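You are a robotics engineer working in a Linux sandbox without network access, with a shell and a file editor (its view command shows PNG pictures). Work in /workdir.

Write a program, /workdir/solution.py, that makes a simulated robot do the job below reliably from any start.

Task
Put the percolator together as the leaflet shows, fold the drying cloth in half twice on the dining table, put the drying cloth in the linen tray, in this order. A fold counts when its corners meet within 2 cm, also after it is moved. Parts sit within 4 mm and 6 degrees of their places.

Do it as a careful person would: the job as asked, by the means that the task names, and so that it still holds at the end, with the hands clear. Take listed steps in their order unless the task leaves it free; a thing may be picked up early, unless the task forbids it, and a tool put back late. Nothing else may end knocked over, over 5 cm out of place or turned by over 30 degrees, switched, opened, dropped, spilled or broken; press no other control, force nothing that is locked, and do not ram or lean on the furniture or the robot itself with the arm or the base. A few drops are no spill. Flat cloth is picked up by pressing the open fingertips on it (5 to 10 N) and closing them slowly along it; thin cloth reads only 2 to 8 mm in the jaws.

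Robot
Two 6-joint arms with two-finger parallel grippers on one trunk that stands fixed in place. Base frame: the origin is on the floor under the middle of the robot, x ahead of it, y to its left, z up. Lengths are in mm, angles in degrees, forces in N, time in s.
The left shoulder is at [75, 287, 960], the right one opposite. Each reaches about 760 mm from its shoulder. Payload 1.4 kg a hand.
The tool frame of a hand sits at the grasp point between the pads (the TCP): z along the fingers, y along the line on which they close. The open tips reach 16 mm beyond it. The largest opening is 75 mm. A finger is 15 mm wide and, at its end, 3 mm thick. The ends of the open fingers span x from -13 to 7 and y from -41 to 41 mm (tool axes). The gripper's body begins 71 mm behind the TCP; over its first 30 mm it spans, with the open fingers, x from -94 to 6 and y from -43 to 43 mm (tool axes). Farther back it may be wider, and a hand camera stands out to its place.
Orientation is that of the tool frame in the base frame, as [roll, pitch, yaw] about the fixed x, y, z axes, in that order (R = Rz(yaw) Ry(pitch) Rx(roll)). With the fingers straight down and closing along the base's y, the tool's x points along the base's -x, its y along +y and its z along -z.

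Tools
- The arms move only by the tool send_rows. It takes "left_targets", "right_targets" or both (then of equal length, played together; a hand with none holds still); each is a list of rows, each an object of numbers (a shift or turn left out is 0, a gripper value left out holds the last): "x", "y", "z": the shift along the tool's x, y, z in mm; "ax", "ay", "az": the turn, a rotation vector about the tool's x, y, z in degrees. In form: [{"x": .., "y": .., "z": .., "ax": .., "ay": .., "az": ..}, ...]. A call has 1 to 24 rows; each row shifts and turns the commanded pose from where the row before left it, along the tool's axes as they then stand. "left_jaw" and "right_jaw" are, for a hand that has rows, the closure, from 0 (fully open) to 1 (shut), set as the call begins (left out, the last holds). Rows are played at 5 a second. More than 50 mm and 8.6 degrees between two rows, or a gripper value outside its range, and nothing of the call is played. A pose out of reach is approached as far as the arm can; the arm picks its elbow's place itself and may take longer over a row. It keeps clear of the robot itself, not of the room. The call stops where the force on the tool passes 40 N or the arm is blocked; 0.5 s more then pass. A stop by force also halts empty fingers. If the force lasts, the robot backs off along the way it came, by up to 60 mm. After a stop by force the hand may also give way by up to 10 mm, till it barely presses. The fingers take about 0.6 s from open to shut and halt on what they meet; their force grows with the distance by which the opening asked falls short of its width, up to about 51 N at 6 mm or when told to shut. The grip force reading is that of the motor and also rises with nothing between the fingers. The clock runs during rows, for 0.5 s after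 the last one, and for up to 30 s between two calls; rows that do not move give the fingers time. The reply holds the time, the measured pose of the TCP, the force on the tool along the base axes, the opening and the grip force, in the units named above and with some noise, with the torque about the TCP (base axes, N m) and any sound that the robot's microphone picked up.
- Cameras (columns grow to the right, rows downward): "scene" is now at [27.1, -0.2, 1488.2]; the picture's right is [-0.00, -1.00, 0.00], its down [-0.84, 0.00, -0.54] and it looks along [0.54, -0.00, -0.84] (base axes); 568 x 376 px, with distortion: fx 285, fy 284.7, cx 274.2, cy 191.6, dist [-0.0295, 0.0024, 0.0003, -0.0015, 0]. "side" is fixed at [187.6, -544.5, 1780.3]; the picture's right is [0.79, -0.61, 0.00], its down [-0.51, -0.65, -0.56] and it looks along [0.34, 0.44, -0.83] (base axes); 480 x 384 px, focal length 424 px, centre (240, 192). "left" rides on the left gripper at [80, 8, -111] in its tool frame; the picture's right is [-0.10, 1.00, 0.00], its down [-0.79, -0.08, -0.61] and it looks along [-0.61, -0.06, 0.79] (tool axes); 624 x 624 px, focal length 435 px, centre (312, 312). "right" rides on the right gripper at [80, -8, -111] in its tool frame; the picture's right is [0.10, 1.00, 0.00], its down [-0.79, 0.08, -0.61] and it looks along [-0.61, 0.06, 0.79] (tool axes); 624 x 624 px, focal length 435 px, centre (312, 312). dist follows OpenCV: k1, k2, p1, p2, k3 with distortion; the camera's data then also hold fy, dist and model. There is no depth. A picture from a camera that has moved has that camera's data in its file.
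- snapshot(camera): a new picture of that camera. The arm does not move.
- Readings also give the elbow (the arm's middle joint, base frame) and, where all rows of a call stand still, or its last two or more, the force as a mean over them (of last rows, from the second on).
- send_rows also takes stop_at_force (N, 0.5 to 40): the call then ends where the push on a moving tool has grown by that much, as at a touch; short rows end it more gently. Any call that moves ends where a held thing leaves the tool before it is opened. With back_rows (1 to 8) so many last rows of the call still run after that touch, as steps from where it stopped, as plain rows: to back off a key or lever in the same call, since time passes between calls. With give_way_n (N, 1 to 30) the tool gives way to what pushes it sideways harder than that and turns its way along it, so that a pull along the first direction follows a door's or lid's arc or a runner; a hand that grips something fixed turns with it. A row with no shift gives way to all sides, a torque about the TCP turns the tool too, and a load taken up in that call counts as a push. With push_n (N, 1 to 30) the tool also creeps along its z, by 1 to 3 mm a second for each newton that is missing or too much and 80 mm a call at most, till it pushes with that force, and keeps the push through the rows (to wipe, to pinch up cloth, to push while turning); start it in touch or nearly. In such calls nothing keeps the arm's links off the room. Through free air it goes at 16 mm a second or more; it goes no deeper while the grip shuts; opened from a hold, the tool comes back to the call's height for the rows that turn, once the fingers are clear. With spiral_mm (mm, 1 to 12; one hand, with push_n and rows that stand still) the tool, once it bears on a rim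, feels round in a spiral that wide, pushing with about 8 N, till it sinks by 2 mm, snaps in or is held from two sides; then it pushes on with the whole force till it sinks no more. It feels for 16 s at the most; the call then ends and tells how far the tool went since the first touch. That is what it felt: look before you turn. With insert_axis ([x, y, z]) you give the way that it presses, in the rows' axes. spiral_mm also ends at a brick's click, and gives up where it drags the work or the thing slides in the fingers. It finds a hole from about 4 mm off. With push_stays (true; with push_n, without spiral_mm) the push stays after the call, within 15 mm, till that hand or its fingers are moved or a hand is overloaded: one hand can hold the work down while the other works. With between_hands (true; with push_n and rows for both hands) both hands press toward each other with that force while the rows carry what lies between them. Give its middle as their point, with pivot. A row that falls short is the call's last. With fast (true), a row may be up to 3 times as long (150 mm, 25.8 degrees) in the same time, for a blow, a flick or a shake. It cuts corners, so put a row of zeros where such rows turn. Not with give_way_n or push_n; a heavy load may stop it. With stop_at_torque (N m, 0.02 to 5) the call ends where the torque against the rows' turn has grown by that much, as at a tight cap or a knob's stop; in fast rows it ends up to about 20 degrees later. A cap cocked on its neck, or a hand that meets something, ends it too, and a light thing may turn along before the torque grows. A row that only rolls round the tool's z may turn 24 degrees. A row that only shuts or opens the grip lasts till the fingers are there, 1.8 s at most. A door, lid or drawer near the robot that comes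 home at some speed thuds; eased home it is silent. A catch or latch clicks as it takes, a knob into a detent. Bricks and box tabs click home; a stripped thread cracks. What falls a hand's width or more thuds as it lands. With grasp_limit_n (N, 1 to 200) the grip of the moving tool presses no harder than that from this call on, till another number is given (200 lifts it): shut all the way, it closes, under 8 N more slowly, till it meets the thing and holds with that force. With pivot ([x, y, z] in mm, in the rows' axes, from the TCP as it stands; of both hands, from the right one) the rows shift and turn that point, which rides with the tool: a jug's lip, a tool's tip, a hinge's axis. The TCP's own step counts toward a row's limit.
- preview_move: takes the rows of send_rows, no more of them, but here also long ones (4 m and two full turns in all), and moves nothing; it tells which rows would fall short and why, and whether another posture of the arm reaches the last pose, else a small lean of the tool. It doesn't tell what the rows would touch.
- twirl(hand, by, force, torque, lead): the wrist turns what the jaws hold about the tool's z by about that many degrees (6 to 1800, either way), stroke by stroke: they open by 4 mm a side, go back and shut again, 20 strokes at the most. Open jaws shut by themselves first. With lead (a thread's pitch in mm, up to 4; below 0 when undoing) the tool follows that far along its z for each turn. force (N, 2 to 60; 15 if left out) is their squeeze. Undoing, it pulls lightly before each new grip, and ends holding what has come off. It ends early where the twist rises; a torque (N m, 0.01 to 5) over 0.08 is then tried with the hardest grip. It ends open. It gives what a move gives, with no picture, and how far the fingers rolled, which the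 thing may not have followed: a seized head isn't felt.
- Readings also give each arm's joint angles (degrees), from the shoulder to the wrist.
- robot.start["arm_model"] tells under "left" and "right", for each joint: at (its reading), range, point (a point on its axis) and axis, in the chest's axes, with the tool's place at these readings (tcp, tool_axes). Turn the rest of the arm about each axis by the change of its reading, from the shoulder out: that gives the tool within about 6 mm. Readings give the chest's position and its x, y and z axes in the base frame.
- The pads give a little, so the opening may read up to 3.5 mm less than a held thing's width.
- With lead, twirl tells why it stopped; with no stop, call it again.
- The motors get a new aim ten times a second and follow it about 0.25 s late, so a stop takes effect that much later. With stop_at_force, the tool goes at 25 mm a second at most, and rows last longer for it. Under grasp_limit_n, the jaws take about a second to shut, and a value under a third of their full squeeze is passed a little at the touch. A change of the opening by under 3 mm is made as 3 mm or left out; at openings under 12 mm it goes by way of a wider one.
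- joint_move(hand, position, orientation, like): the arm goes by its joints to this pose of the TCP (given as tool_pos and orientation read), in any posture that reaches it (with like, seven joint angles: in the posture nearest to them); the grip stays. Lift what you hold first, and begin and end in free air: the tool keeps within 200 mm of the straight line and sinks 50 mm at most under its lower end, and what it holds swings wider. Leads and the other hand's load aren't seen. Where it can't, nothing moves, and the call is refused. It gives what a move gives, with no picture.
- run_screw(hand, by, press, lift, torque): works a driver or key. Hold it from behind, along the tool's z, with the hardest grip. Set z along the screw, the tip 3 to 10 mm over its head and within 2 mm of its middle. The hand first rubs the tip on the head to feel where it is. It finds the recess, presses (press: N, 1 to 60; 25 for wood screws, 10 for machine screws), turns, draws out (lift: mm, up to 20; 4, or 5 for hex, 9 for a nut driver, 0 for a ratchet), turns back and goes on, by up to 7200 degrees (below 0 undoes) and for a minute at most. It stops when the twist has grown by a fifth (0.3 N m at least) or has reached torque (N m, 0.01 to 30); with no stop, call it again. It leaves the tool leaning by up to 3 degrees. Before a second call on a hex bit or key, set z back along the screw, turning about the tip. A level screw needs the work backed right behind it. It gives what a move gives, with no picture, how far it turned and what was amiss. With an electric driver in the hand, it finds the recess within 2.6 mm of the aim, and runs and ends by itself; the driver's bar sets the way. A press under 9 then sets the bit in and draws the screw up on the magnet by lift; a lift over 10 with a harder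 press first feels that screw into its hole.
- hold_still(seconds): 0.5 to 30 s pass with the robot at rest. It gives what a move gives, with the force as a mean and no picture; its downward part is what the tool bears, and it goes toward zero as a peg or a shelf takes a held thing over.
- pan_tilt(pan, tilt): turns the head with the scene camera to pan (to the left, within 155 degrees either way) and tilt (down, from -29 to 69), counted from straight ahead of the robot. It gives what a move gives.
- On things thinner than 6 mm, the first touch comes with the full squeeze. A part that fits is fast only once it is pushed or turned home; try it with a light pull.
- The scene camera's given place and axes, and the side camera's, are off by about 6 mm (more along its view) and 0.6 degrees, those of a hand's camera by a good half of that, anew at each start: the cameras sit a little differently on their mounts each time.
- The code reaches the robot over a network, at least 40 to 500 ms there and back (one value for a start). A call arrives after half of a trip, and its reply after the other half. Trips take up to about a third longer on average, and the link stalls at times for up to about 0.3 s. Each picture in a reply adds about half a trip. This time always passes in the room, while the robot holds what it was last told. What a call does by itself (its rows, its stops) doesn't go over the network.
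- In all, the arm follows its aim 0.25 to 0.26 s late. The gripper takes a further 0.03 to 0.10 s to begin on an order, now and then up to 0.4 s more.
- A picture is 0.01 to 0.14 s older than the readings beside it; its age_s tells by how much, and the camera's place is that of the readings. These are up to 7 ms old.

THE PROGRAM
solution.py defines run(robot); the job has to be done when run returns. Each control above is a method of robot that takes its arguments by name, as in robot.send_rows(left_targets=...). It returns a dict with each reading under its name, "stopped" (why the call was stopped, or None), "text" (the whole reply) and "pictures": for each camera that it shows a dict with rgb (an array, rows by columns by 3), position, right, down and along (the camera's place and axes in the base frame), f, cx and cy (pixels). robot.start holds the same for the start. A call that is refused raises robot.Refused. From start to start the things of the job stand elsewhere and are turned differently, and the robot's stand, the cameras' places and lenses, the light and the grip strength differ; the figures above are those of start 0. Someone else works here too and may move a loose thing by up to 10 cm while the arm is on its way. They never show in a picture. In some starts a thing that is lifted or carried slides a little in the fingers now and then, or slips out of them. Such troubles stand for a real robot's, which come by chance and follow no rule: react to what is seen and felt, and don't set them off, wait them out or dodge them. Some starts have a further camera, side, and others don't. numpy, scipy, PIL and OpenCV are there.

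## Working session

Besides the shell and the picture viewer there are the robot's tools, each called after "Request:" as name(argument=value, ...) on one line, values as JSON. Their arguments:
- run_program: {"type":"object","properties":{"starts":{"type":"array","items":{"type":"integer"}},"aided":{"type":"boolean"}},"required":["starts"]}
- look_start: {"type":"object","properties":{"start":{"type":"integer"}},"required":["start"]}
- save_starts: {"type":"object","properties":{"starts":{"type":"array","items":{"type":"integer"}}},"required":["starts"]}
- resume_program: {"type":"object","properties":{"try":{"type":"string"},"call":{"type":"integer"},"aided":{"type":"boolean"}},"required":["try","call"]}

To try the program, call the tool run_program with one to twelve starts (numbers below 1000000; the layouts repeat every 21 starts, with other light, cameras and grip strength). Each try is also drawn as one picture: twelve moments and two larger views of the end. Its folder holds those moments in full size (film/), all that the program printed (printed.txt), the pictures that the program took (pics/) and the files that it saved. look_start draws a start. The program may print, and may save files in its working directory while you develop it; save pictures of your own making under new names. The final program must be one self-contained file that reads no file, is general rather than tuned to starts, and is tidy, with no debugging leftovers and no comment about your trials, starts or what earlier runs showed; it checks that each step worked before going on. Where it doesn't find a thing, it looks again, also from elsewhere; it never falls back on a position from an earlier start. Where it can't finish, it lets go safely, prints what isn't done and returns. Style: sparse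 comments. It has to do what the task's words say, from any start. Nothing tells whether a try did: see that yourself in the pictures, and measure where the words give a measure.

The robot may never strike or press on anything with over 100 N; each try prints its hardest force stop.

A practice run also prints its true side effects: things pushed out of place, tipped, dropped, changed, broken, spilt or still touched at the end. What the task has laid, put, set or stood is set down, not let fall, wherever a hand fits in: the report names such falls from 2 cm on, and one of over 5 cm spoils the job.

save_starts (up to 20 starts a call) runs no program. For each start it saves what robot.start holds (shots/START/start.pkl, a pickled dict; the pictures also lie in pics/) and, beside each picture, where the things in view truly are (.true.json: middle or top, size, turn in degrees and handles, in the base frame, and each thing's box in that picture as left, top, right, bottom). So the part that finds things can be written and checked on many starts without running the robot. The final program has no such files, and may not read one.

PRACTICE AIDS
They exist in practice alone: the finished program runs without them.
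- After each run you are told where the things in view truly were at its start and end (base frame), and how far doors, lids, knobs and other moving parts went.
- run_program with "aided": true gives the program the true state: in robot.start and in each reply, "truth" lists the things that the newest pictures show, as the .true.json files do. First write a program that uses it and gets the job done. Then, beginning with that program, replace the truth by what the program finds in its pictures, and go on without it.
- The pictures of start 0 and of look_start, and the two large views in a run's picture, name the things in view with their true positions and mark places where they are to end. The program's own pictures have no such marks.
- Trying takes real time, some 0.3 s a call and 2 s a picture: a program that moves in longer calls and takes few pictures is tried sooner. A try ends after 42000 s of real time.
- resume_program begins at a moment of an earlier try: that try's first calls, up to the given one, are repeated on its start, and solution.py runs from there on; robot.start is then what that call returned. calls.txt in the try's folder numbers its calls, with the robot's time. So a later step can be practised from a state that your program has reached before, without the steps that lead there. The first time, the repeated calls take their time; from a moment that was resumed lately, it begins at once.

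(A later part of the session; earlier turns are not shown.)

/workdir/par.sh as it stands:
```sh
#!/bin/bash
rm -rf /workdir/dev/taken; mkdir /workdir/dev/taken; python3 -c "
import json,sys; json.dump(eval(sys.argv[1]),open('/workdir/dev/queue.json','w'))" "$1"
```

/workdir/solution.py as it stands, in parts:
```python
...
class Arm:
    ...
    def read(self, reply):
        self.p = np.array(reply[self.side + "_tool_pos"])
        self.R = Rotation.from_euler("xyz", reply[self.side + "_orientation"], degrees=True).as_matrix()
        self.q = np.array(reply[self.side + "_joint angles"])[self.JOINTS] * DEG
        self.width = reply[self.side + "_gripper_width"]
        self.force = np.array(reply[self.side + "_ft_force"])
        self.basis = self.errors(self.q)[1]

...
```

```bash
cd /workdir && cat runs/131_start173/log.txt | cut -c1-160 | grep -v '^   t' | head -90
```

```text
FROM /workdir/runs/130_start173/k317_lid.pkl
PAR 173 {}
SEATED stem [-0. -0.  4.] 
SEATED spring [-0.02 -0.02 55.  ] 
SEATED cup [-0.03 -0.03 75.  ] 
SEATED plate [ -0.04  -0.04 115.  ] 
KEEP lid call 317
plan 10.0 0.0 0.0
route 0 0 0.5 [13.49 15.8 ]
  v320 right pot:0.87 lid:0.95
  v322 right pot:0.89 lid:0.96
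  v324 right pot:0.86 lid:0.97
miss [ 0.1  -0.16  0.49]
width 28.4 26.6
SLID [-1.35  0.    0.    0.    0.  ] [ -3.84   0.64 -27.36  -0.     0.04]
  v330 right pot:0.76 knob:0.38 lid:0.71
   off [-0.23  0.2 ] 110.85 tilt [-1.96 -0.51] F 0.0 hand [ -3.84   0.64 -27.36] [-0.23  2.17]
route 1 0 0.5 [0.5 9.5]
SLID [ -3.84   0.64 -27.36  -0.     0.04] [  1.19   1.84 -42.88  -0.01   0.07]
  v332 right pot:0.76 knob:0.39 lid:0.99
   off [-0.07  0.06] 108.59 tilt [-0.11  0.37] F 0.7 hand [  1.19   1.84 -42.88] [-0.46  4.1 ]
try 0 0
SLID [  1.19   1.84 -42.88  -0.01   0.07] [ -0.5    0.59 -57.73  -0.01   0.08]
  v334 right pot:0.81 knob:0.46 lid:0.97
   off [0.07 0.1 ] 107.82 tilt [0.04 0.42] F -1.1 hand [ -0.5    0.59 -57.73] [-0.48  4.6 ]
  v336 right pot:0.79 knob:0.45 lid:0.98
   off [0.07 0.07] 107.84 tilt [0.02 0.42] F -0.5 hand [ -0.48   0.59 -57.71] [-0.48  4.58]
  v339 right lid:0.95 pot:0.95 knob:0.51
SEATED lid [ -1.27  -1.71 108.  ] [2.0, 1.0, 108.0] tilt 0
SEATED knob [ -1.56  -1.41 145.39] [4.0, 3.0, 143.0] tilt 18
lid [ -1.27  -1.68 107.95] [-0.33  0.16] [2.0, 1.0, 108.0] tilt 0
```

```bash
cd /workdir && rm runs/130_*/k*.pkl runs/131_*/k*.pkl; ./par.sh "{'*':[{}]}"
```

```text
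(no output)
```

Request:
resume_program(try="125_start173", call=316, aided=true)

```text
start 173: the program ran to its end; ended at 529 s after 88 calls; force stops 0; side effects: none; picture: runs/132_start173/film.png
truly, at the start (base frame, mm): coffee pot middle [438.0, -215.0, 807.0], turned -6.0 degrees; pump stem middle [495.0, -369.0, 815.0], turned -104.0 degrees; copper spring middle [374.0, -349.0, 760.0], turned -15.0 degrees; coffee filter cup middle [296.0, -333.0, 770.0], turned -115.0 degrees; spreader plate middle [278.0, -228.0, 757.0], turned -151.0 degrees; coffee pot lid middle [723.0, -226.0, 773.0], turned -28.0 degrees; amber knob middle [619.0, -134.0, 765.0], turned -70.0 degrees; drying cloth middle [411.0, 92.0, 751.0], its own corners [[243.0, -97.0, 751.0], [523.0, -127.0, 751.0], [571.0, 273.0, 751.0], [291.0, 303.0, 751.0]], 100% lying open; dining table top [521.0, 80.0, 750.0], turned -90.0 degrees; linen tray top [425.0, 466.0, 757.0], turned -83.0 degrees
truly, at the end (base frame, mm): coffee pot middle [439.0, -215.0, 807.0], turned -6.0 degrees; coffee pot lid middle [440.0, -215.0, 881.0], turned -30.0 degrees; amber knob middle [440.0, -215.0, 910.0], turned -89.0 degrees; drying cloth middle [411.0, 92.0, 751.0], its own corners [[243.0, -97.0, 751.0], [523.0, -127.0, 751.0], [571.0, 273.0, 751.0], [291.0, 303.0, 751.0]], 100% lying open; dining table top [521.0, 80.0, 750.0], turned -90.0 degrees; linen tray top [425.0, 466.0, 757.0], turned -83.0 degrees; linen tray middle [425.0, 466.0, 765.0], turned -83.0 degrees; leaflet middle [699.0, 131.0, 883.0], turned -89.0 degrees
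```

```bash
cd /workdir && cat runs/132_start173/log.txt | cut -c1-160 | grep -v '^   t' | head -90
```

```text
FROM /workdir/runs/125_start173/k316_assembled.pkl
PAR 173 {}
SEATED stem [-0. -0.  4.] 
SEATED spring [-0.02 -0.02 55.  ] 
SEATED cup [-0.03 -0.03 75.  ] 
SEATED plate [ -0.04  -0.04 115.  ] 
SEATED lid [  2.93   0.12 108.07] 
SEATED knob [  2.55   0.9  145.39] 
lid [  3.51  -0.68 111.58] [-0.66 -4.88] [3.0, 0.0, 106.0] tilt 5
TROUBLE lid cocked
plan 10.0 0.0 0.0
route 0 0 0.5 [13.49 20.  ]
  v320 right lid:0.92 pot:0.92 knob:0.93
  v322 right lid:0.96 pot:0.96 knob:0.99
  v324 right lid:0.96 pot:0.96 knob:0.97
miss [1.32 0.29 0.85]
width 28.2 26.3
  v331 right lid:0.53 pot:0.90 knob:0.98
   off [-0.62 -0.83] 177.75 tilt [-5.48  1.36] F -1.0 hand [-0.36  0.47  0.17] [-0.42 -0.73]
route 0 0 12.3 [20. 20.]
    candidate pot [ 430. -220.] 0.77 0.58
  v334 right 
route 0 0 22.2 [20. 20.]
    candidate pot [ 434. -228.] 0.75 0.7
found pot right [ 437.8  -218.63  750.05]
  v336 right pot:1.00
route 0 0 2.6 [20. 20.]
  v338 right knob:1.00
   off [  57.1  -150.77] 23.45 tilt [0.64 2.38] F -0.8 hand [-0.23  0.54 -0.11] [-0.25 -1.28]
  v341 right knob:0.97
   off [  61.78 -154.32] -1.46 tilt [-0.14  0.52] F -1.0 hand [-0.37  0.51  0.06] [-0.23 -1.15]
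route 0 0 0.5 [20. 20.]
lid [  4.46  -0.17 109.22] [-0.93 -5.07] [3.0, 0.0, 106.0] tilt 5
SEATED stem [0. 0. 4.] 
SEATED spring [ 0.01  0.01 55.  ] 
SEATED cup [ 0.01  0.01 75.  ] 
SEATED plate [  0.01   0.01 115.  ] [2.0, 0.0, 115.0] tilt 0
KEEP lid call 345
plan 10.0 0.0 0.0
route 0 0 12.6 [20. 20.]
  v348 right pot:0.62 lid:0.97 knob:0.93
  v350 right pot:0.66 lid:0.98 knob:0.92
  v352 right pot:0.72 lid:0.95 knob:0.92
miss [ 0.55  0.11 -0.74]
width 27.5 24.7
  v357 right pot:0.82 cup:0.29 lid:0.94
   off [ 3.38 -0.69] 135.48 tilt [-4.68 -0.7 ] F -1.2 hand [-1.2  -0.08  0.17] [-0.25 -0.67]
route 1 0 0.5 [15.06 20.  ]
  v359 right pot:0.80 cup:0.32 lid:0.95
   off [-0.78 -1.46] 152.84 tilt [-4.95 -0.68] F -0.3 hand [-1.2  -0.08  0.17] [-0.25 -0.64]
try 0 0
  v361 right pot:0.81 lid:0.97
   off [0.52 1.15] 123.34 tilt [-0.8   0.14] F -0.5 hand [-1.19 -0.07  0.18] [-0.23 -0.66]
  v363 right pot:0.81 lid:0.98
   off [0.19 0.04] 116.8 tilt [-0.31 -0.1 ] F -0.1 hand [-1.23 -0.08  0.24] [-0.24 -0.66]
  v365 right pot:0.78 lid:0.97
   off [-0.14 -0.24] 108.87 tilt [-0.36 -0.11] F -0.2 hand [-1.22 -0.08  0.23] [-0.24 -0.65]
  v367 right pot:0.76 lid:0.97
   off [-0.43 -0.16] 106.44 tilt [-0.29 -0.02] F -1.3 hand [-1.23 -0.08  0.25] [-0.23 -0.65]
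  v370 right lid:0.99 pot:0.99
SEATED lid [ -1.22  -0.38 107.9 ] [0.0, 0.0, 108.0] tilt 0
KEEP knob call 370
plan 10.0 0.0 0.0
route 1 1 0.0 [20. 20.]
  v373 right knob:0.91
  v375 right knob:0.89
  v377 right knob:0.94
miss [ 0.08 -0.03  0.08]
width 28.6 26.6
  v382 right knob:0.93
   off [  62.49 -152.31] 24.71 tilt [-0.99  0.16] F -0.3 hand [ 3.04 -0.14 -0.67] [-0.04 -1.5 ]
route 10 0 2.3 [20. 20.]
  v384 right lid:0.98 pot:0.98 knob:0.85
   off [ 2.74 -1.55] 173.72 tilt [-1.25 -0.32] F 0.0 hand [ 2.96 -0.19 -0.51] [ 0.1 -1.2]
try 0 0
  v386 right lid:0.96 pot:0.96 knob:0.87
   off [-1.06  1.62] 162.9 tilt [-0.57  0.39] F 0.3 hand [ 3.01 -0.15 -0.68] [-0.18 -1.2 ]
  v388 right lid:0.95 pot:0.95 knob:0.87
   off [-0.03  0.6 ] 156.61 tilt [-0.5   0.41] F 0.3 hand [ 3.12 -0.14 -0.77] [-0.17 -1.04]
  v390 right lid:0.97 pot:0.97 knob:0.87
   off [0.62 0.33] 156.55 tilt [-0.56  0.41] F 0.6 hand [ 3.11 -0.15 -0.75] [-0.15 -1.  ]
  v392 right lid:0.97 pot:0.97 knob:0.90
   off [-0.3  -0.42] 155.07 tilt [-0.17  0.52] F -0.1 hand [ 3.17 -0.14 -0.77] [-0.15 -0.81]
  v394 right lid:0.96 pot:0.96 knob:0.90
   off [-0.79 -0.56] 154.92 tilt [-0.53  0.09] F 0.0 hand [ 3.14 -0.17 -0.82] [ 0.2  -1.37]
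  v396 right lid:0.97 pot:0.97 knob:0.89
   off [-0.39 -0.31] 156.55 tilt [-0.43  0.47] F 0.2 hand [ 3.1  -0.14 -0.77] [-0.16 -1.1 ]
  v398 right lid:0.92 pot:0.92 knob:0.99
   off [0.56 0.11] 148.31 tilt [0.09 0.43] F -0.6 hand [ 3.41 -0.12 -0.93] [-0.01 -0.37]
  v400 right lid:0.91 pot:0.91 knob:0.99
```

```bash
cd /workdir; rm -f runs/13[012]_*/k*.pkl; cat dev/build.py; cd dev && python3 build.py final && cd .. && python3 -m py_compile solution.py && grep -nE "PAR|LOG|SHOW|KEEP|CORNERS|PICS|NOTE|STATE|_T\b|open\(|pickle|json|#D" solution.py; head -40 solution.py; awk 'length>130' solution.py | wc -l
```

```text
import glob,sys,re
fs=sorted(glob.glob('/workdir/dev/src/[a-y]_*.py')); final='final' in sys.argv
s=''.join(open(f).read() for f in fs)+''.join(open(f).read() for f in sys.argv[1:] if f!='final')
if final: s=''.join(l for l in s.splitlines(True) if not l.rstrip().endswith('#D'))
compile(s,'solution.py','exec'); open('/workdir/solution.py','w').write(s); print(len(s.splitlines()),'lines')
2139 lines
"""Put the percolator together, fold the drying cloth twice and lay it in the linen tray."""
import contextlib
import itertools
from collections import namedtuple

import cv2
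import numpy as np
from scipy.ndimage import distance_transform_edt
from scipy.spatial.transform import Rotation

TABLE = 750.0
EYE = np.eye(3)
UP = EYE[2]
DEG = np.pi / 180
MATCH = 0.5


class Trouble(Exception):
    """A step has failed."""


def rot(vector):
    return Rotation.from_rotvec(np.reshape(vector, (-1, 3))).as_matrix().reshape(np.shape(vector) + (3,))


def rotvec(matrix):
    return Rotation.from_matrix(np.reshape(matrix, (-1, 3, 3))).as_rotvec().reshape(np.shape(matrix)[:-1])


def norm(v):
    return np.linalg.norm(v, axis=-1)


def unit(v):
    return v / (norm(v)[..., None] + 1e-12)


def skew(v):
    return np.cross(EYE, v)

19
```

```bash
cd /workdir && cat > dev/lint.py <<'EOF'
import ast,builtins,sys,collections
src=open('/workdir/solution.py').read(); T=ast.parse(src)
top=set(dir(builtins))
for n in T.body:
    if isinstance(n,(ast.FunctionDef,ast.ClassDef)): top.add(n.name)
    elif isinstance(n,(ast.Import,ast.ImportFrom)): top|={(a.asname or a.name) for a in n.names}
    else: top|={x.id for x in ast.walk(n) if isinstance(x,ast.Name) and isinstance(x.ctx,ast.Store)}
fs=[n for n in T.body if isinstance(n,ast.FunctionDef)]+[m for n in T.body if isinstance(n,ast.ClassDef) for m in n.body if isinstance(m,ast.FunctionDef)]
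for f in fs:
    st={x.id for x in ast.walk(f) if isinstance(x,ast.Name) and isinstance(x.ctx,ast.Store)}|{x.name for x in ast.walk(f) if isinstance(x,ast.FunctionDef) and x is not f}|{x.name for x in ast.walk(f) if isinstance(x,ast.ExceptHandler) and x.name}
    args={a.arg for x in ast.walk(f) if isinstance(x,ast.arguments) for a in x.args+x.kwonlyargs+[y for y in(x.vararg,x.kwarg) if y]}
    ld={x.id for x in ast.walk(f) if isinstance(x,ast.Name) and isinstance(x.ctx,ast.Load)}
    u=(st|args)-ld-{'_','self','cls'}; d=ld-st-args-top; sh=(st|args)&(top-set(dir(builtins)))
    if u or d or sh: print(f.lineno,f.name,'unused',u,'undefined',d,'shadows',sh)
loads=collections.Counter([x.id for x in ast.walk(T) if isinstance(x,ast.Name) and isinstance(x.ctx,ast.Load)]+[x.attr for x in ast.walk(T) if isinstance(x,ast.Attribute) and isinstance(x.ctx,ast.Load)])
names=(top-set(dir(builtins)))|{f.name for f in fs}|{x.attr for x in ast.walk(T) if isinstance(x,ast.Attribute) and isinstance(x.ctx,ast.Store)}|{x.id for n in T.body if isinstance(n,ast.ClassDef) for m in n.body if isinstance(m,ast.Assign) for x in ast.walk(m) if isinstance(x,ast.Name) and isinstance(x.ctx,ast.Store)}
print('never used:',[n for n in names if not loads[n]])
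EOF
python3 dev/lint.py; awk 'length>130 {print FILENAME": "FNR": "length}' solution.py | tr '\n' ' '; sed -n 40,95p solution.py
```

```text
477 edges unused {'step', 'eye'} undefined set() shadows set()
623 edges unused {'step', 'eye'} undefined set() shadows set()
801 lock unused set() undefined set() shadows {'grid'}
1068 calibrate unused {'match'} undefined set() shadows set()
1122 find_tray unused {'match'} undefined set() shadows set()
1715 seat unused {'trouble'} undefined set() shadows set()
1887 find_flap unused {'match'} undefined set() shadows set()
never used: ['__getitem__', 'run']
solution.py: 192: 141 solution.py: 323: 135 solution.py: 384: 143 solution.py: 731: 145 solution.py: 874: 137 solution.py: 1227: 132 solution.py: 1368: 136 solution.py: 1387: 131 solution.py: 1481: 131 solution.py: 1565: 141 solution.py: 1658: 134 solution.py: 1814: 137 solution.py: 1868: 151 solution.py: 1869: 142 solution.py: 1890: 150 solution.py: 1911: 154 solution.py: 1998: 132 solution.py: 2078: 144 solution.py: 2128: 133 

def heading(v):
    return np.arctan2(v[..., 1], v[..., 0]) / DEG


def level(yaw):
    return np.stack([np.cos(yaw * DEG), np.sin(yaw * DEG), 0.0 * yaw], -1)


def grid(*axes):
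    return np.stack(np.meshgrid(*axes, indexing="ij"), -1).astype(float)


def polyline(corners, step):
    corners = np.array(corners, float)
    return np.vstack([np.linspace(a, b, int(norm(b - a) / step) + 2) for a, b in zip(corners, corners[1:])])


def facing(yaw, pitch, spin=0.0):
    """Tool axes with the fingers leaning out from straight down by pitch, toward yaw."""
    turns = [rot(np.multiply.outer(angle, axis) * DEG) for angle, axis in ((yaw, UP), (180.0 - pitch, EYE[1]), (spin, UP))]
    return turns[0] @ turns[1] @ turns[2]


def twists(point, axes):
    """Twists (v, w) of shifts along, and of turns about, three axes through a point."""
    return np.block([[axes, skew(point) @ axes], [np.zeros((3, 3)), axes]])


class Belief:
    """One Gaussian over all that is uncertain: arm errors, camera errors and the places of things."""

    def __init__(self):
        self.mean, self.cov, self.index = np.zeros(0), np.zeros((0, 0)), {}

    def __getitem__(self, name):
        return self.mean[self.index[name]]

    def reset(self, name, mean, spread):
        if name not in self.index:
            self.index[name] = slice(len(self.mean), len(self.mean) + len(spread))
            self.mean, self.cov = np.pad(self.mean, (0, len(spread))), np.pad(self.cov, (0, len(spread)))
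        i = self.index[name]
        self.mean[i] = mean
        self.cov[i, :] = self.cov[:, i] = 0
        self.cov[i, i] = np.diag(np.square(spread))

    def loosen(self, names, spread):
        """Allow for a change that these blocks have all made alike."""
        change = sum(self.place(name, np.diag(spread)) for name in names)
        self.cov = self.cov + change.T @ change

    def place(self, name, block):
        """Widen the derivatives by one block to derivatives by the whole state."""
        whole = np.zeros((len(block), len(self.mean)))
```

```bash
cd /workdir && python3 dev/build.py final && python3 dev/lint.py; wc -l dev/src/*.py solution.py
```

```text
2139 lines
477 edges unused {'step', 'eye'} undefined set() shadows set()
623 edges unused {'step', 'eye'} undefined set() shadows set()
801 lock unused set() undefined set() shadows {'grid'}
1068 calibrate unused {'match'} undefined set() shadows set()
1122 find_tray unused {'match'} undefined set() shadows set()
1715 seat unused {'trouble'} undefined set() shadows set()
1887 find_flap unused {'match'} undefined set() shadows set()
never used: ['run', '__getitem__']
   252 dev/src/a_core.py
    77 dev/src/a_debug.py
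   609 dev/src/b_vision.py
   114 dev/src/c_room.py
   106 dev/src/d_drive.py
   247 dev/src/e_find.py
   450 dev/src/f_assemble.py
   400 dev/src/g_fold.py
    37 dev/src/y_run.py
  2139 solution.py
  4431 total
```

```bash
cd /workdir && cat dev/src/a_core.py dev/src/y_run.py
```

```text
"""Put the percolator together, fold the drying cloth twice and lay it in the linen tray."""
import contextlib
import itertools
from collections import namedtuple

import cv2
import numpy as np
from scipy.ndimage import distance_transform_edt
from scipy.spatial.transform import Rotation

TABLE = 750.0
EYE = np.eye(3)
UP = EYE[2]
DEG = np.pi / 180
MATCH = 0.5


class Trouble(Exception):
    """A step has failed."""


def rot(vector):
    return Rotation.from_rotvec(np.reshape(vector, (-1, 3))).as_matrix().reshape(np.shape(vector) + (3,))


def rotvec(matrix):
    return Rotation.from_matrix(np.reshape(matrix, (-1, 3, 3))).as_rotvec().reshape(np.shape(matrix)[:-1])


def norm(v):
    return np.linalg.norm(v, axis=-1)


def unit(v):
    return v / (norm(v)[..., None] + 1e-12)


def skew(v):
    return np.cross(EYE, v)


def heading(v):
    return np.arctan2(v[..., 1], v[..., 0]) / DEG


def level(yaw):
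    return np.stack([np.cos(yaw * DEG), np.sin(yaw * DEG), 0.0 * yaw], -1)


def grid(*axes):
    return np.stack(np.meshgrid(*axes, indexing="ij"), -1).astype(float)


def polyline(corners, step):
    corners = np.array(corners, float)
    return np.vstack([np.linspace(a, b, int(norm(b - a) / step) + 2) for a, b in zip(corners, corners[1:])])


def facing(yaw, pitch, spin=0.0):
    """Tool axes with the fingers leaning out from straight down by pitch, toward yaw."""
    turns = [rot(np.multiply.outer(angle, axis) * DEG) for angle, axis in ((yaw, UP), (180.0 - pitch, EYE[1]), (spin, UP))]
    return turns[0] @ turns[1] @ turns[2]


def twists(point, axes):
    """Twists (v, w) of shifts along, and of turns about, three axes through a point."""
    return np.block([[axes, skew(point) @ axes], [np.zeros((3, 3)), axes]])


class Belief:
    """One Gaussian over all that is uncertain: arm errors, camera errors and the places of things."""

    def __init__(self):
        self.mean, self.cov, self.index = np.zeros(0), np.zeros((0, 0)), {}

    def __getitem__(self, name):
        return self.mean[self.index[name]]

    def reset(self, name, mean, spread):
        if name not in self.index:
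            self.index[name] = slice(len(self.mean), len(self.mean) + len(spread))
            self.mean, self.cov = np.pad(self.mean, (0, len(spread))), np.pad(self.cov, (0, len(spread)))
        i = self.index[name]
        self.mean[i] = mean
        self.cov[i, :] = self.cov[:, i] = 0
        self.cov[i, i] = np.diag(np.square(spread))

    def loosen(self, names, spread):
        """Allow for a change that these blocks have all made alike."""
        change = sum(self.place(name, np.diag(spread)) for name in names)
        self.cov = self.cov + change.T @ change

    def place(self, name, block):
        """Widen the derivatives by one block to derivatives by the whole state."""
        whole = np.zeros((len(block), len(self.mean)))
        whole[:, self.index[name]] = block
        return whole

    def save(self):
        return self.mean.copy(), self.cov.copy()

    def restore(self, saved):
        self.mean, self.cov = saved[0].copy(), saved[1].copy()

    def update(self, prior, rows, misses):
        """One Gauss-Newton step from the prior; rows and misses are in standard deviations."""
        mean, cov = prior
        basis, rows = np.linalg.qr(rows)
        misses = basis.T @ misses + rows @ (self.mean - mean)
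        gain = np.linalg.solve(rows @ cov @ rows.T + np.eye(len(rows)), rows @ cov).T
        keep = np.eye(len(mean)) - gain @ rows
        self.mean, self.cov = mean + gain @ misses, keep @ cov @ keep.T + gain @ gain.T


class Arm:
    """Kinematics of one arm, and where its tool truly is."""

    JOINTS = [0, 1, 3, 4, 5, 6]
    MASSES = np.triu(np.tile([1.2, 1.0, 0.4, 0.4, 0.7], (5, 1)))
    ERRORS = np.r_[np.array([0.9, 0.3, 0.35, 4.0, 2.4, 2.2]) * DEG,      # zero points
                   np.array([0.05, 0.04, 0.27, 0.9, 0.5]) * DEG,         # sag per N m
                   np.full(5, 0.15 * DEG),                               # backlash
                   20, 6, 3.5, 0.4 * DEG, 0.6 * DEG,                     # place of the base
                   0.8, 0.8, 0.8,                                        # link lengths
                   4, 4, 4,                                              # drift as the elbow straightens
                   1.2, 1.2, 1.2, np.full(3, 0.3 * DEG)]                 # seat of the hand
    SOFTNESS = np.array([0.7, 0.72, 0.75, 4.8, 4.3, 4.5]) * DEG           # give per N m
    PLAY = np.r_[np.array([0.09, 0.015, 0.025, 0.04, 0.07, 0.04]) * DEG, 0.2, 0.2, 0.2]

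    def __init__(self, side, start, belief):
        self.side, self.belief = side, belief
        self.mirror = 1 if side == "right" else -1
        model, chest = start["arm_model"][side], np.array(start["chest position"])
        self.zero = np.array(model["at"])[self.JOINTS] * DEG
        self.limits = (np.array(model["range"])[self.JOINTS] + [[3, -3], [3, -3], [12, -3], [3, -3], [4, -4], [4, -4]]).T * DEG
        self.points = np.array(model["point"])[self.JOINTS] + chest
        self.axes = unit(np.array(model["axis"])[self.JOINTS])
        self.skews = [skew(axis) for axis in self.axes]
        self.tcp = np.array(model["tcp"]) + chest
        self.tcp_axes = rot(rotvec(np.array(model["tool_axes"]).T))
        self.base = self.points[0]
        self.read(start)
        p, R = picture_pose(start["pictures"][side])
        self.mount = (p - self.p) @ self.R, self.R.T @ R
        self.aim, self.load = (self.p, self.R), None
        belief.reset(side, 0, self.ERRORS)
        belief.reset(side + " play", 0, self.PLAY)
        belief.reset(side + " mount", 0, [4, 3.5, 4.5] + [0.35 * DEG] * 3)
        # Over the middle of the table, the readings are off by degrees but only by a few millimetres.
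        for offset in ([330, 0, 830], [440, 110, 830], [440, -110, 830]):
            chain, (basis, _) = self.errors(self.solve(self.base * [1, 1, 0] + offset, facing(0, 5))[0])
            belief.update(belief.save(), belief.place(side, (basis[:, :3] + np.cross(basis[:, 3:], chain[0])).T / 4), np.zeros(3))
        self.first_doubt = belief.cov[belief.index[side], belief.index[side]].copy()

    def doubt(self):
        """Trust what has been learned about this arm a little less."""
        block = self.belief.index[self.side]
        self.belief.cov[block, block] += 0.1 * self.first_doubt

    def read(self, reply):
        self.p = np.array(reply[self.side + "_tool_pos"])
        self.R = Rotation.from_euler("xyz", reply[self.side + "_orientation"], degrees=True).as_matrix()
        self.q = np.array(reply[self.side + "_joint angles"])[self.JOINTS] * DEG
        self.width = reply[self.side + "_gripper_width"]
        self.force = np.array(reply[self.side + "_ft_force"])
        self.basis = self.errors(self.q)[1]

    def chain(self, q):
        """Tool place, tool axes, joint axes and joint points for a batch of joint angles."""
        R, shift, axes, points = np.broadcast_to(EYE, q.shape[:-1] + (3, 3)), 0, [], []
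        for i, K in enumerate(self.skews):
            axes.append(R @ self.axes[i])
            points.append(R @ self.points[i] + shift)
            angle = (q[..., i] - self.zero[i])[..., None, None]
            R = R @ (EYE + np.sin(angle) * K + (1 - np.cos(angle)) * (K @ K))
            shift = points[-1] - R @ self.points[i]
        return R @ self.tcp + shift, R @ self.tcp_axes, np.stack(axes, -2), np.stack(points, -2)

    def errors(self, q):
        """The chain at these joint angles, and the tool's twists per unit of each arm error and of play."""
        p, R, axes, points = chain = self.chain(q)
        joints = np.concatenate([np.cross(points, axes), axes], -1)
        centres = np.concatenate([(points[..., 1:3, :] + points[..., 2:4, :]) / 2, points[..., 4:, :],
                                  (p + R @ [-40, 0, -90])[..., None, :]], -2)
        levers = self.MASSES @ centres - self.MASSES.sum(1)[:, None] * points[..., 1:, :]
        torque = -0.00981 * np.cross(axes[..., 1:, :], levers)[..., 2:]
        links = unit(np.diff(points[..., 1:5, :], axis=-2)) @ np.eye(3, 6)
        base = np.broadcast_to(twists(self.base, EYE).T, joints.shape)
        drift = np.eye(3, 6) * np.maximum(1.5 - q[..., 2, None, None] / (60 * DEG), 0) ** 3
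        loaded, tool = joints[..., 1:, :], R.swapaxes(-1, -2)
        seat = [tool @ np.eye(3, 6), np.concatenate([np.cross(p[..., None, :], tool), tool], -1)]
        return chain, (np.concatenate([joints, loaded * torque, loaded * np.tanh(torque / 0.05), base[..., :5, :], links, drift, *seat], -2),
                       np.concatenate([joints, base[..., :3, :]], -2))

    def corrected(self, p, R, basis):
        twist = self.belief[self.side] @ basis[0] + self.belief[self.side + " play"] @ basis[1]
        return p + twist[..., :3] + np.cross(twist[..., 3:], p), rot(twist[..., 3:]) @ R

    def pose(self):
        return self.corrected(self.p, self.R, self.basis)

    def tip(self):
        p, R = self.pose()
        return p + 16 * R[:, 2]

    def twist(self):
        return self.belief.place(self.side, self.basis[0].T) + self.belief.place(self.side + " play", self.basis[1].T)

    def true_chain(self, q):
        chain, basis = self.errors(q)
        return self.corrected(*chain[:2], basis) + chain[2:]

    def solve(self, p, R, lever=200.0, chain=None):
        """Joint angles for a batch of true poses, and by how much they miss; a short lever lets the tool lean."""
        p, R = np.broadcast_arrays(np.asarray(p, float)[..., None], R)
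        p = p[..., 0]
        q = np.zeros(p.shape[:-1] + (6,)) + np.array([0, 30, 90, 45, 90, 0]) * DEG
        q[..., 0] = heading(p - 150 * R[..., 2] - self.base) * DEG * self.axes[0, 2]
        for k in range(24):
            p0, R0, axes, points = (chain or self.true_chain)(q) if k > 5 else self.chain(q)
            miss = np.concatenate([p - p0, lever * rotvec(R @ R0.swapaxes(-1, -2))], -1)[..., None]
            if k > 5 and np.abs(miss).max() < 0.03:
                break
            J = np.concatenate([np.cross(axes, p0[..., None, :] - points), lever * axes], -1)
            pull = (J @ miss)[..., 0]
            J = J * ~((q <= self.limits[0]) & (pull < 0) | (q >= self.limits[1]) & (pull > 0))[..., None]
            step = np.linalg.solve(J @ J.swapaxes(-1, -2) + 100 * np.eye(6), J @ miss)[..., 0]
            q = np.clip(q + step / np.maximum(1, np.abs(step).max(-1, keepdims=True) / 0.35), *self.limits)
        return q, norm(miss[..., 0])

    def stance(self, tip, R, chain=None):
        """The pose nearest to these tool axes in which the fingertips reach this place."""
        for _ in range(2):
            R = (chain or self.true_chain)(self.solve(tip - 16 * R[..., 2], R, 25, chain)[0])[1]
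        return tip - 16 * R[..., 2], R

    def lead(self, force):
        """The shift and turn of the command that make the fingertips press with this force where they are."""
        p, R, axes, points = self.chain(self.q)
        led_p, led_R = self.chain(self.q + self.SOFTNESS * (np.cross(axes, self.tip() - points) @ force) / 1000)[:2]
        return led_p - p, led_R @ R.T

    def reading_for(self, p, R):
        """What the readings say when the tool is truly at these poses."""
        chain, basis = self.errors(self.solve(p, R)[0])
        true_p, true_R = self.corrected(*chain[:2], basis)
        return p + chain[0] - true_p, chain[1] @ true_R.swapaxes(-1, -2) @ R


def picture_pose(picture):
    axes = np.array([picture["right"], picture["down"], picture["along"]], float).T
    return np.array(picture["position"], float), rot(rotvec(axes))


class Job(Folder):
    """The whole job, step by step."""

    def build(self):
        self.survey()
        if PAR("fake", 0): self.parts["lid"].put([0, 0, 108], 1, self.parts["pot"]); self.parts["knob"].put([0, 0, 37.4], 1, self.parts["lid"]); return  #D
        self.assemble()
        KEEP(self, "assembled")  #D

    def withdraw(self):
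        """Set down what the hands hold and take them clear."""
        if self.right.load:
            self.recover(self.right.load)
        self.release_cloth()
        for arm in self.arms.values():
            self.park(arm)


def run(robot):
    NOTE(robot.start); _LOG[2] = 0; NEXTPAR(robot)  #D
    job = Job(robot)
    steps = [(job.build, "put the percolator together"), (job.fold, "fold the cloth twice"), (job.stow, "put the cloth in the tray")]
    try:
        while steps:
            steps[0][0]()
            steps.pop(0)
        print("Done.")
    except SystemExit: return  #D
    except (Trouble, robot.Refused) as trouble:
        LOG("GAVE UP", trouble)  #D
        print(f"Stopped: {trouble}. Not done: {'; '.join(words for _, words in steps)}.")
    try:
        job.withdraw()
    except (Trouble, robot.Refused) as trouble:
        print(f"The hands could not be parked: {trouble}.")
```

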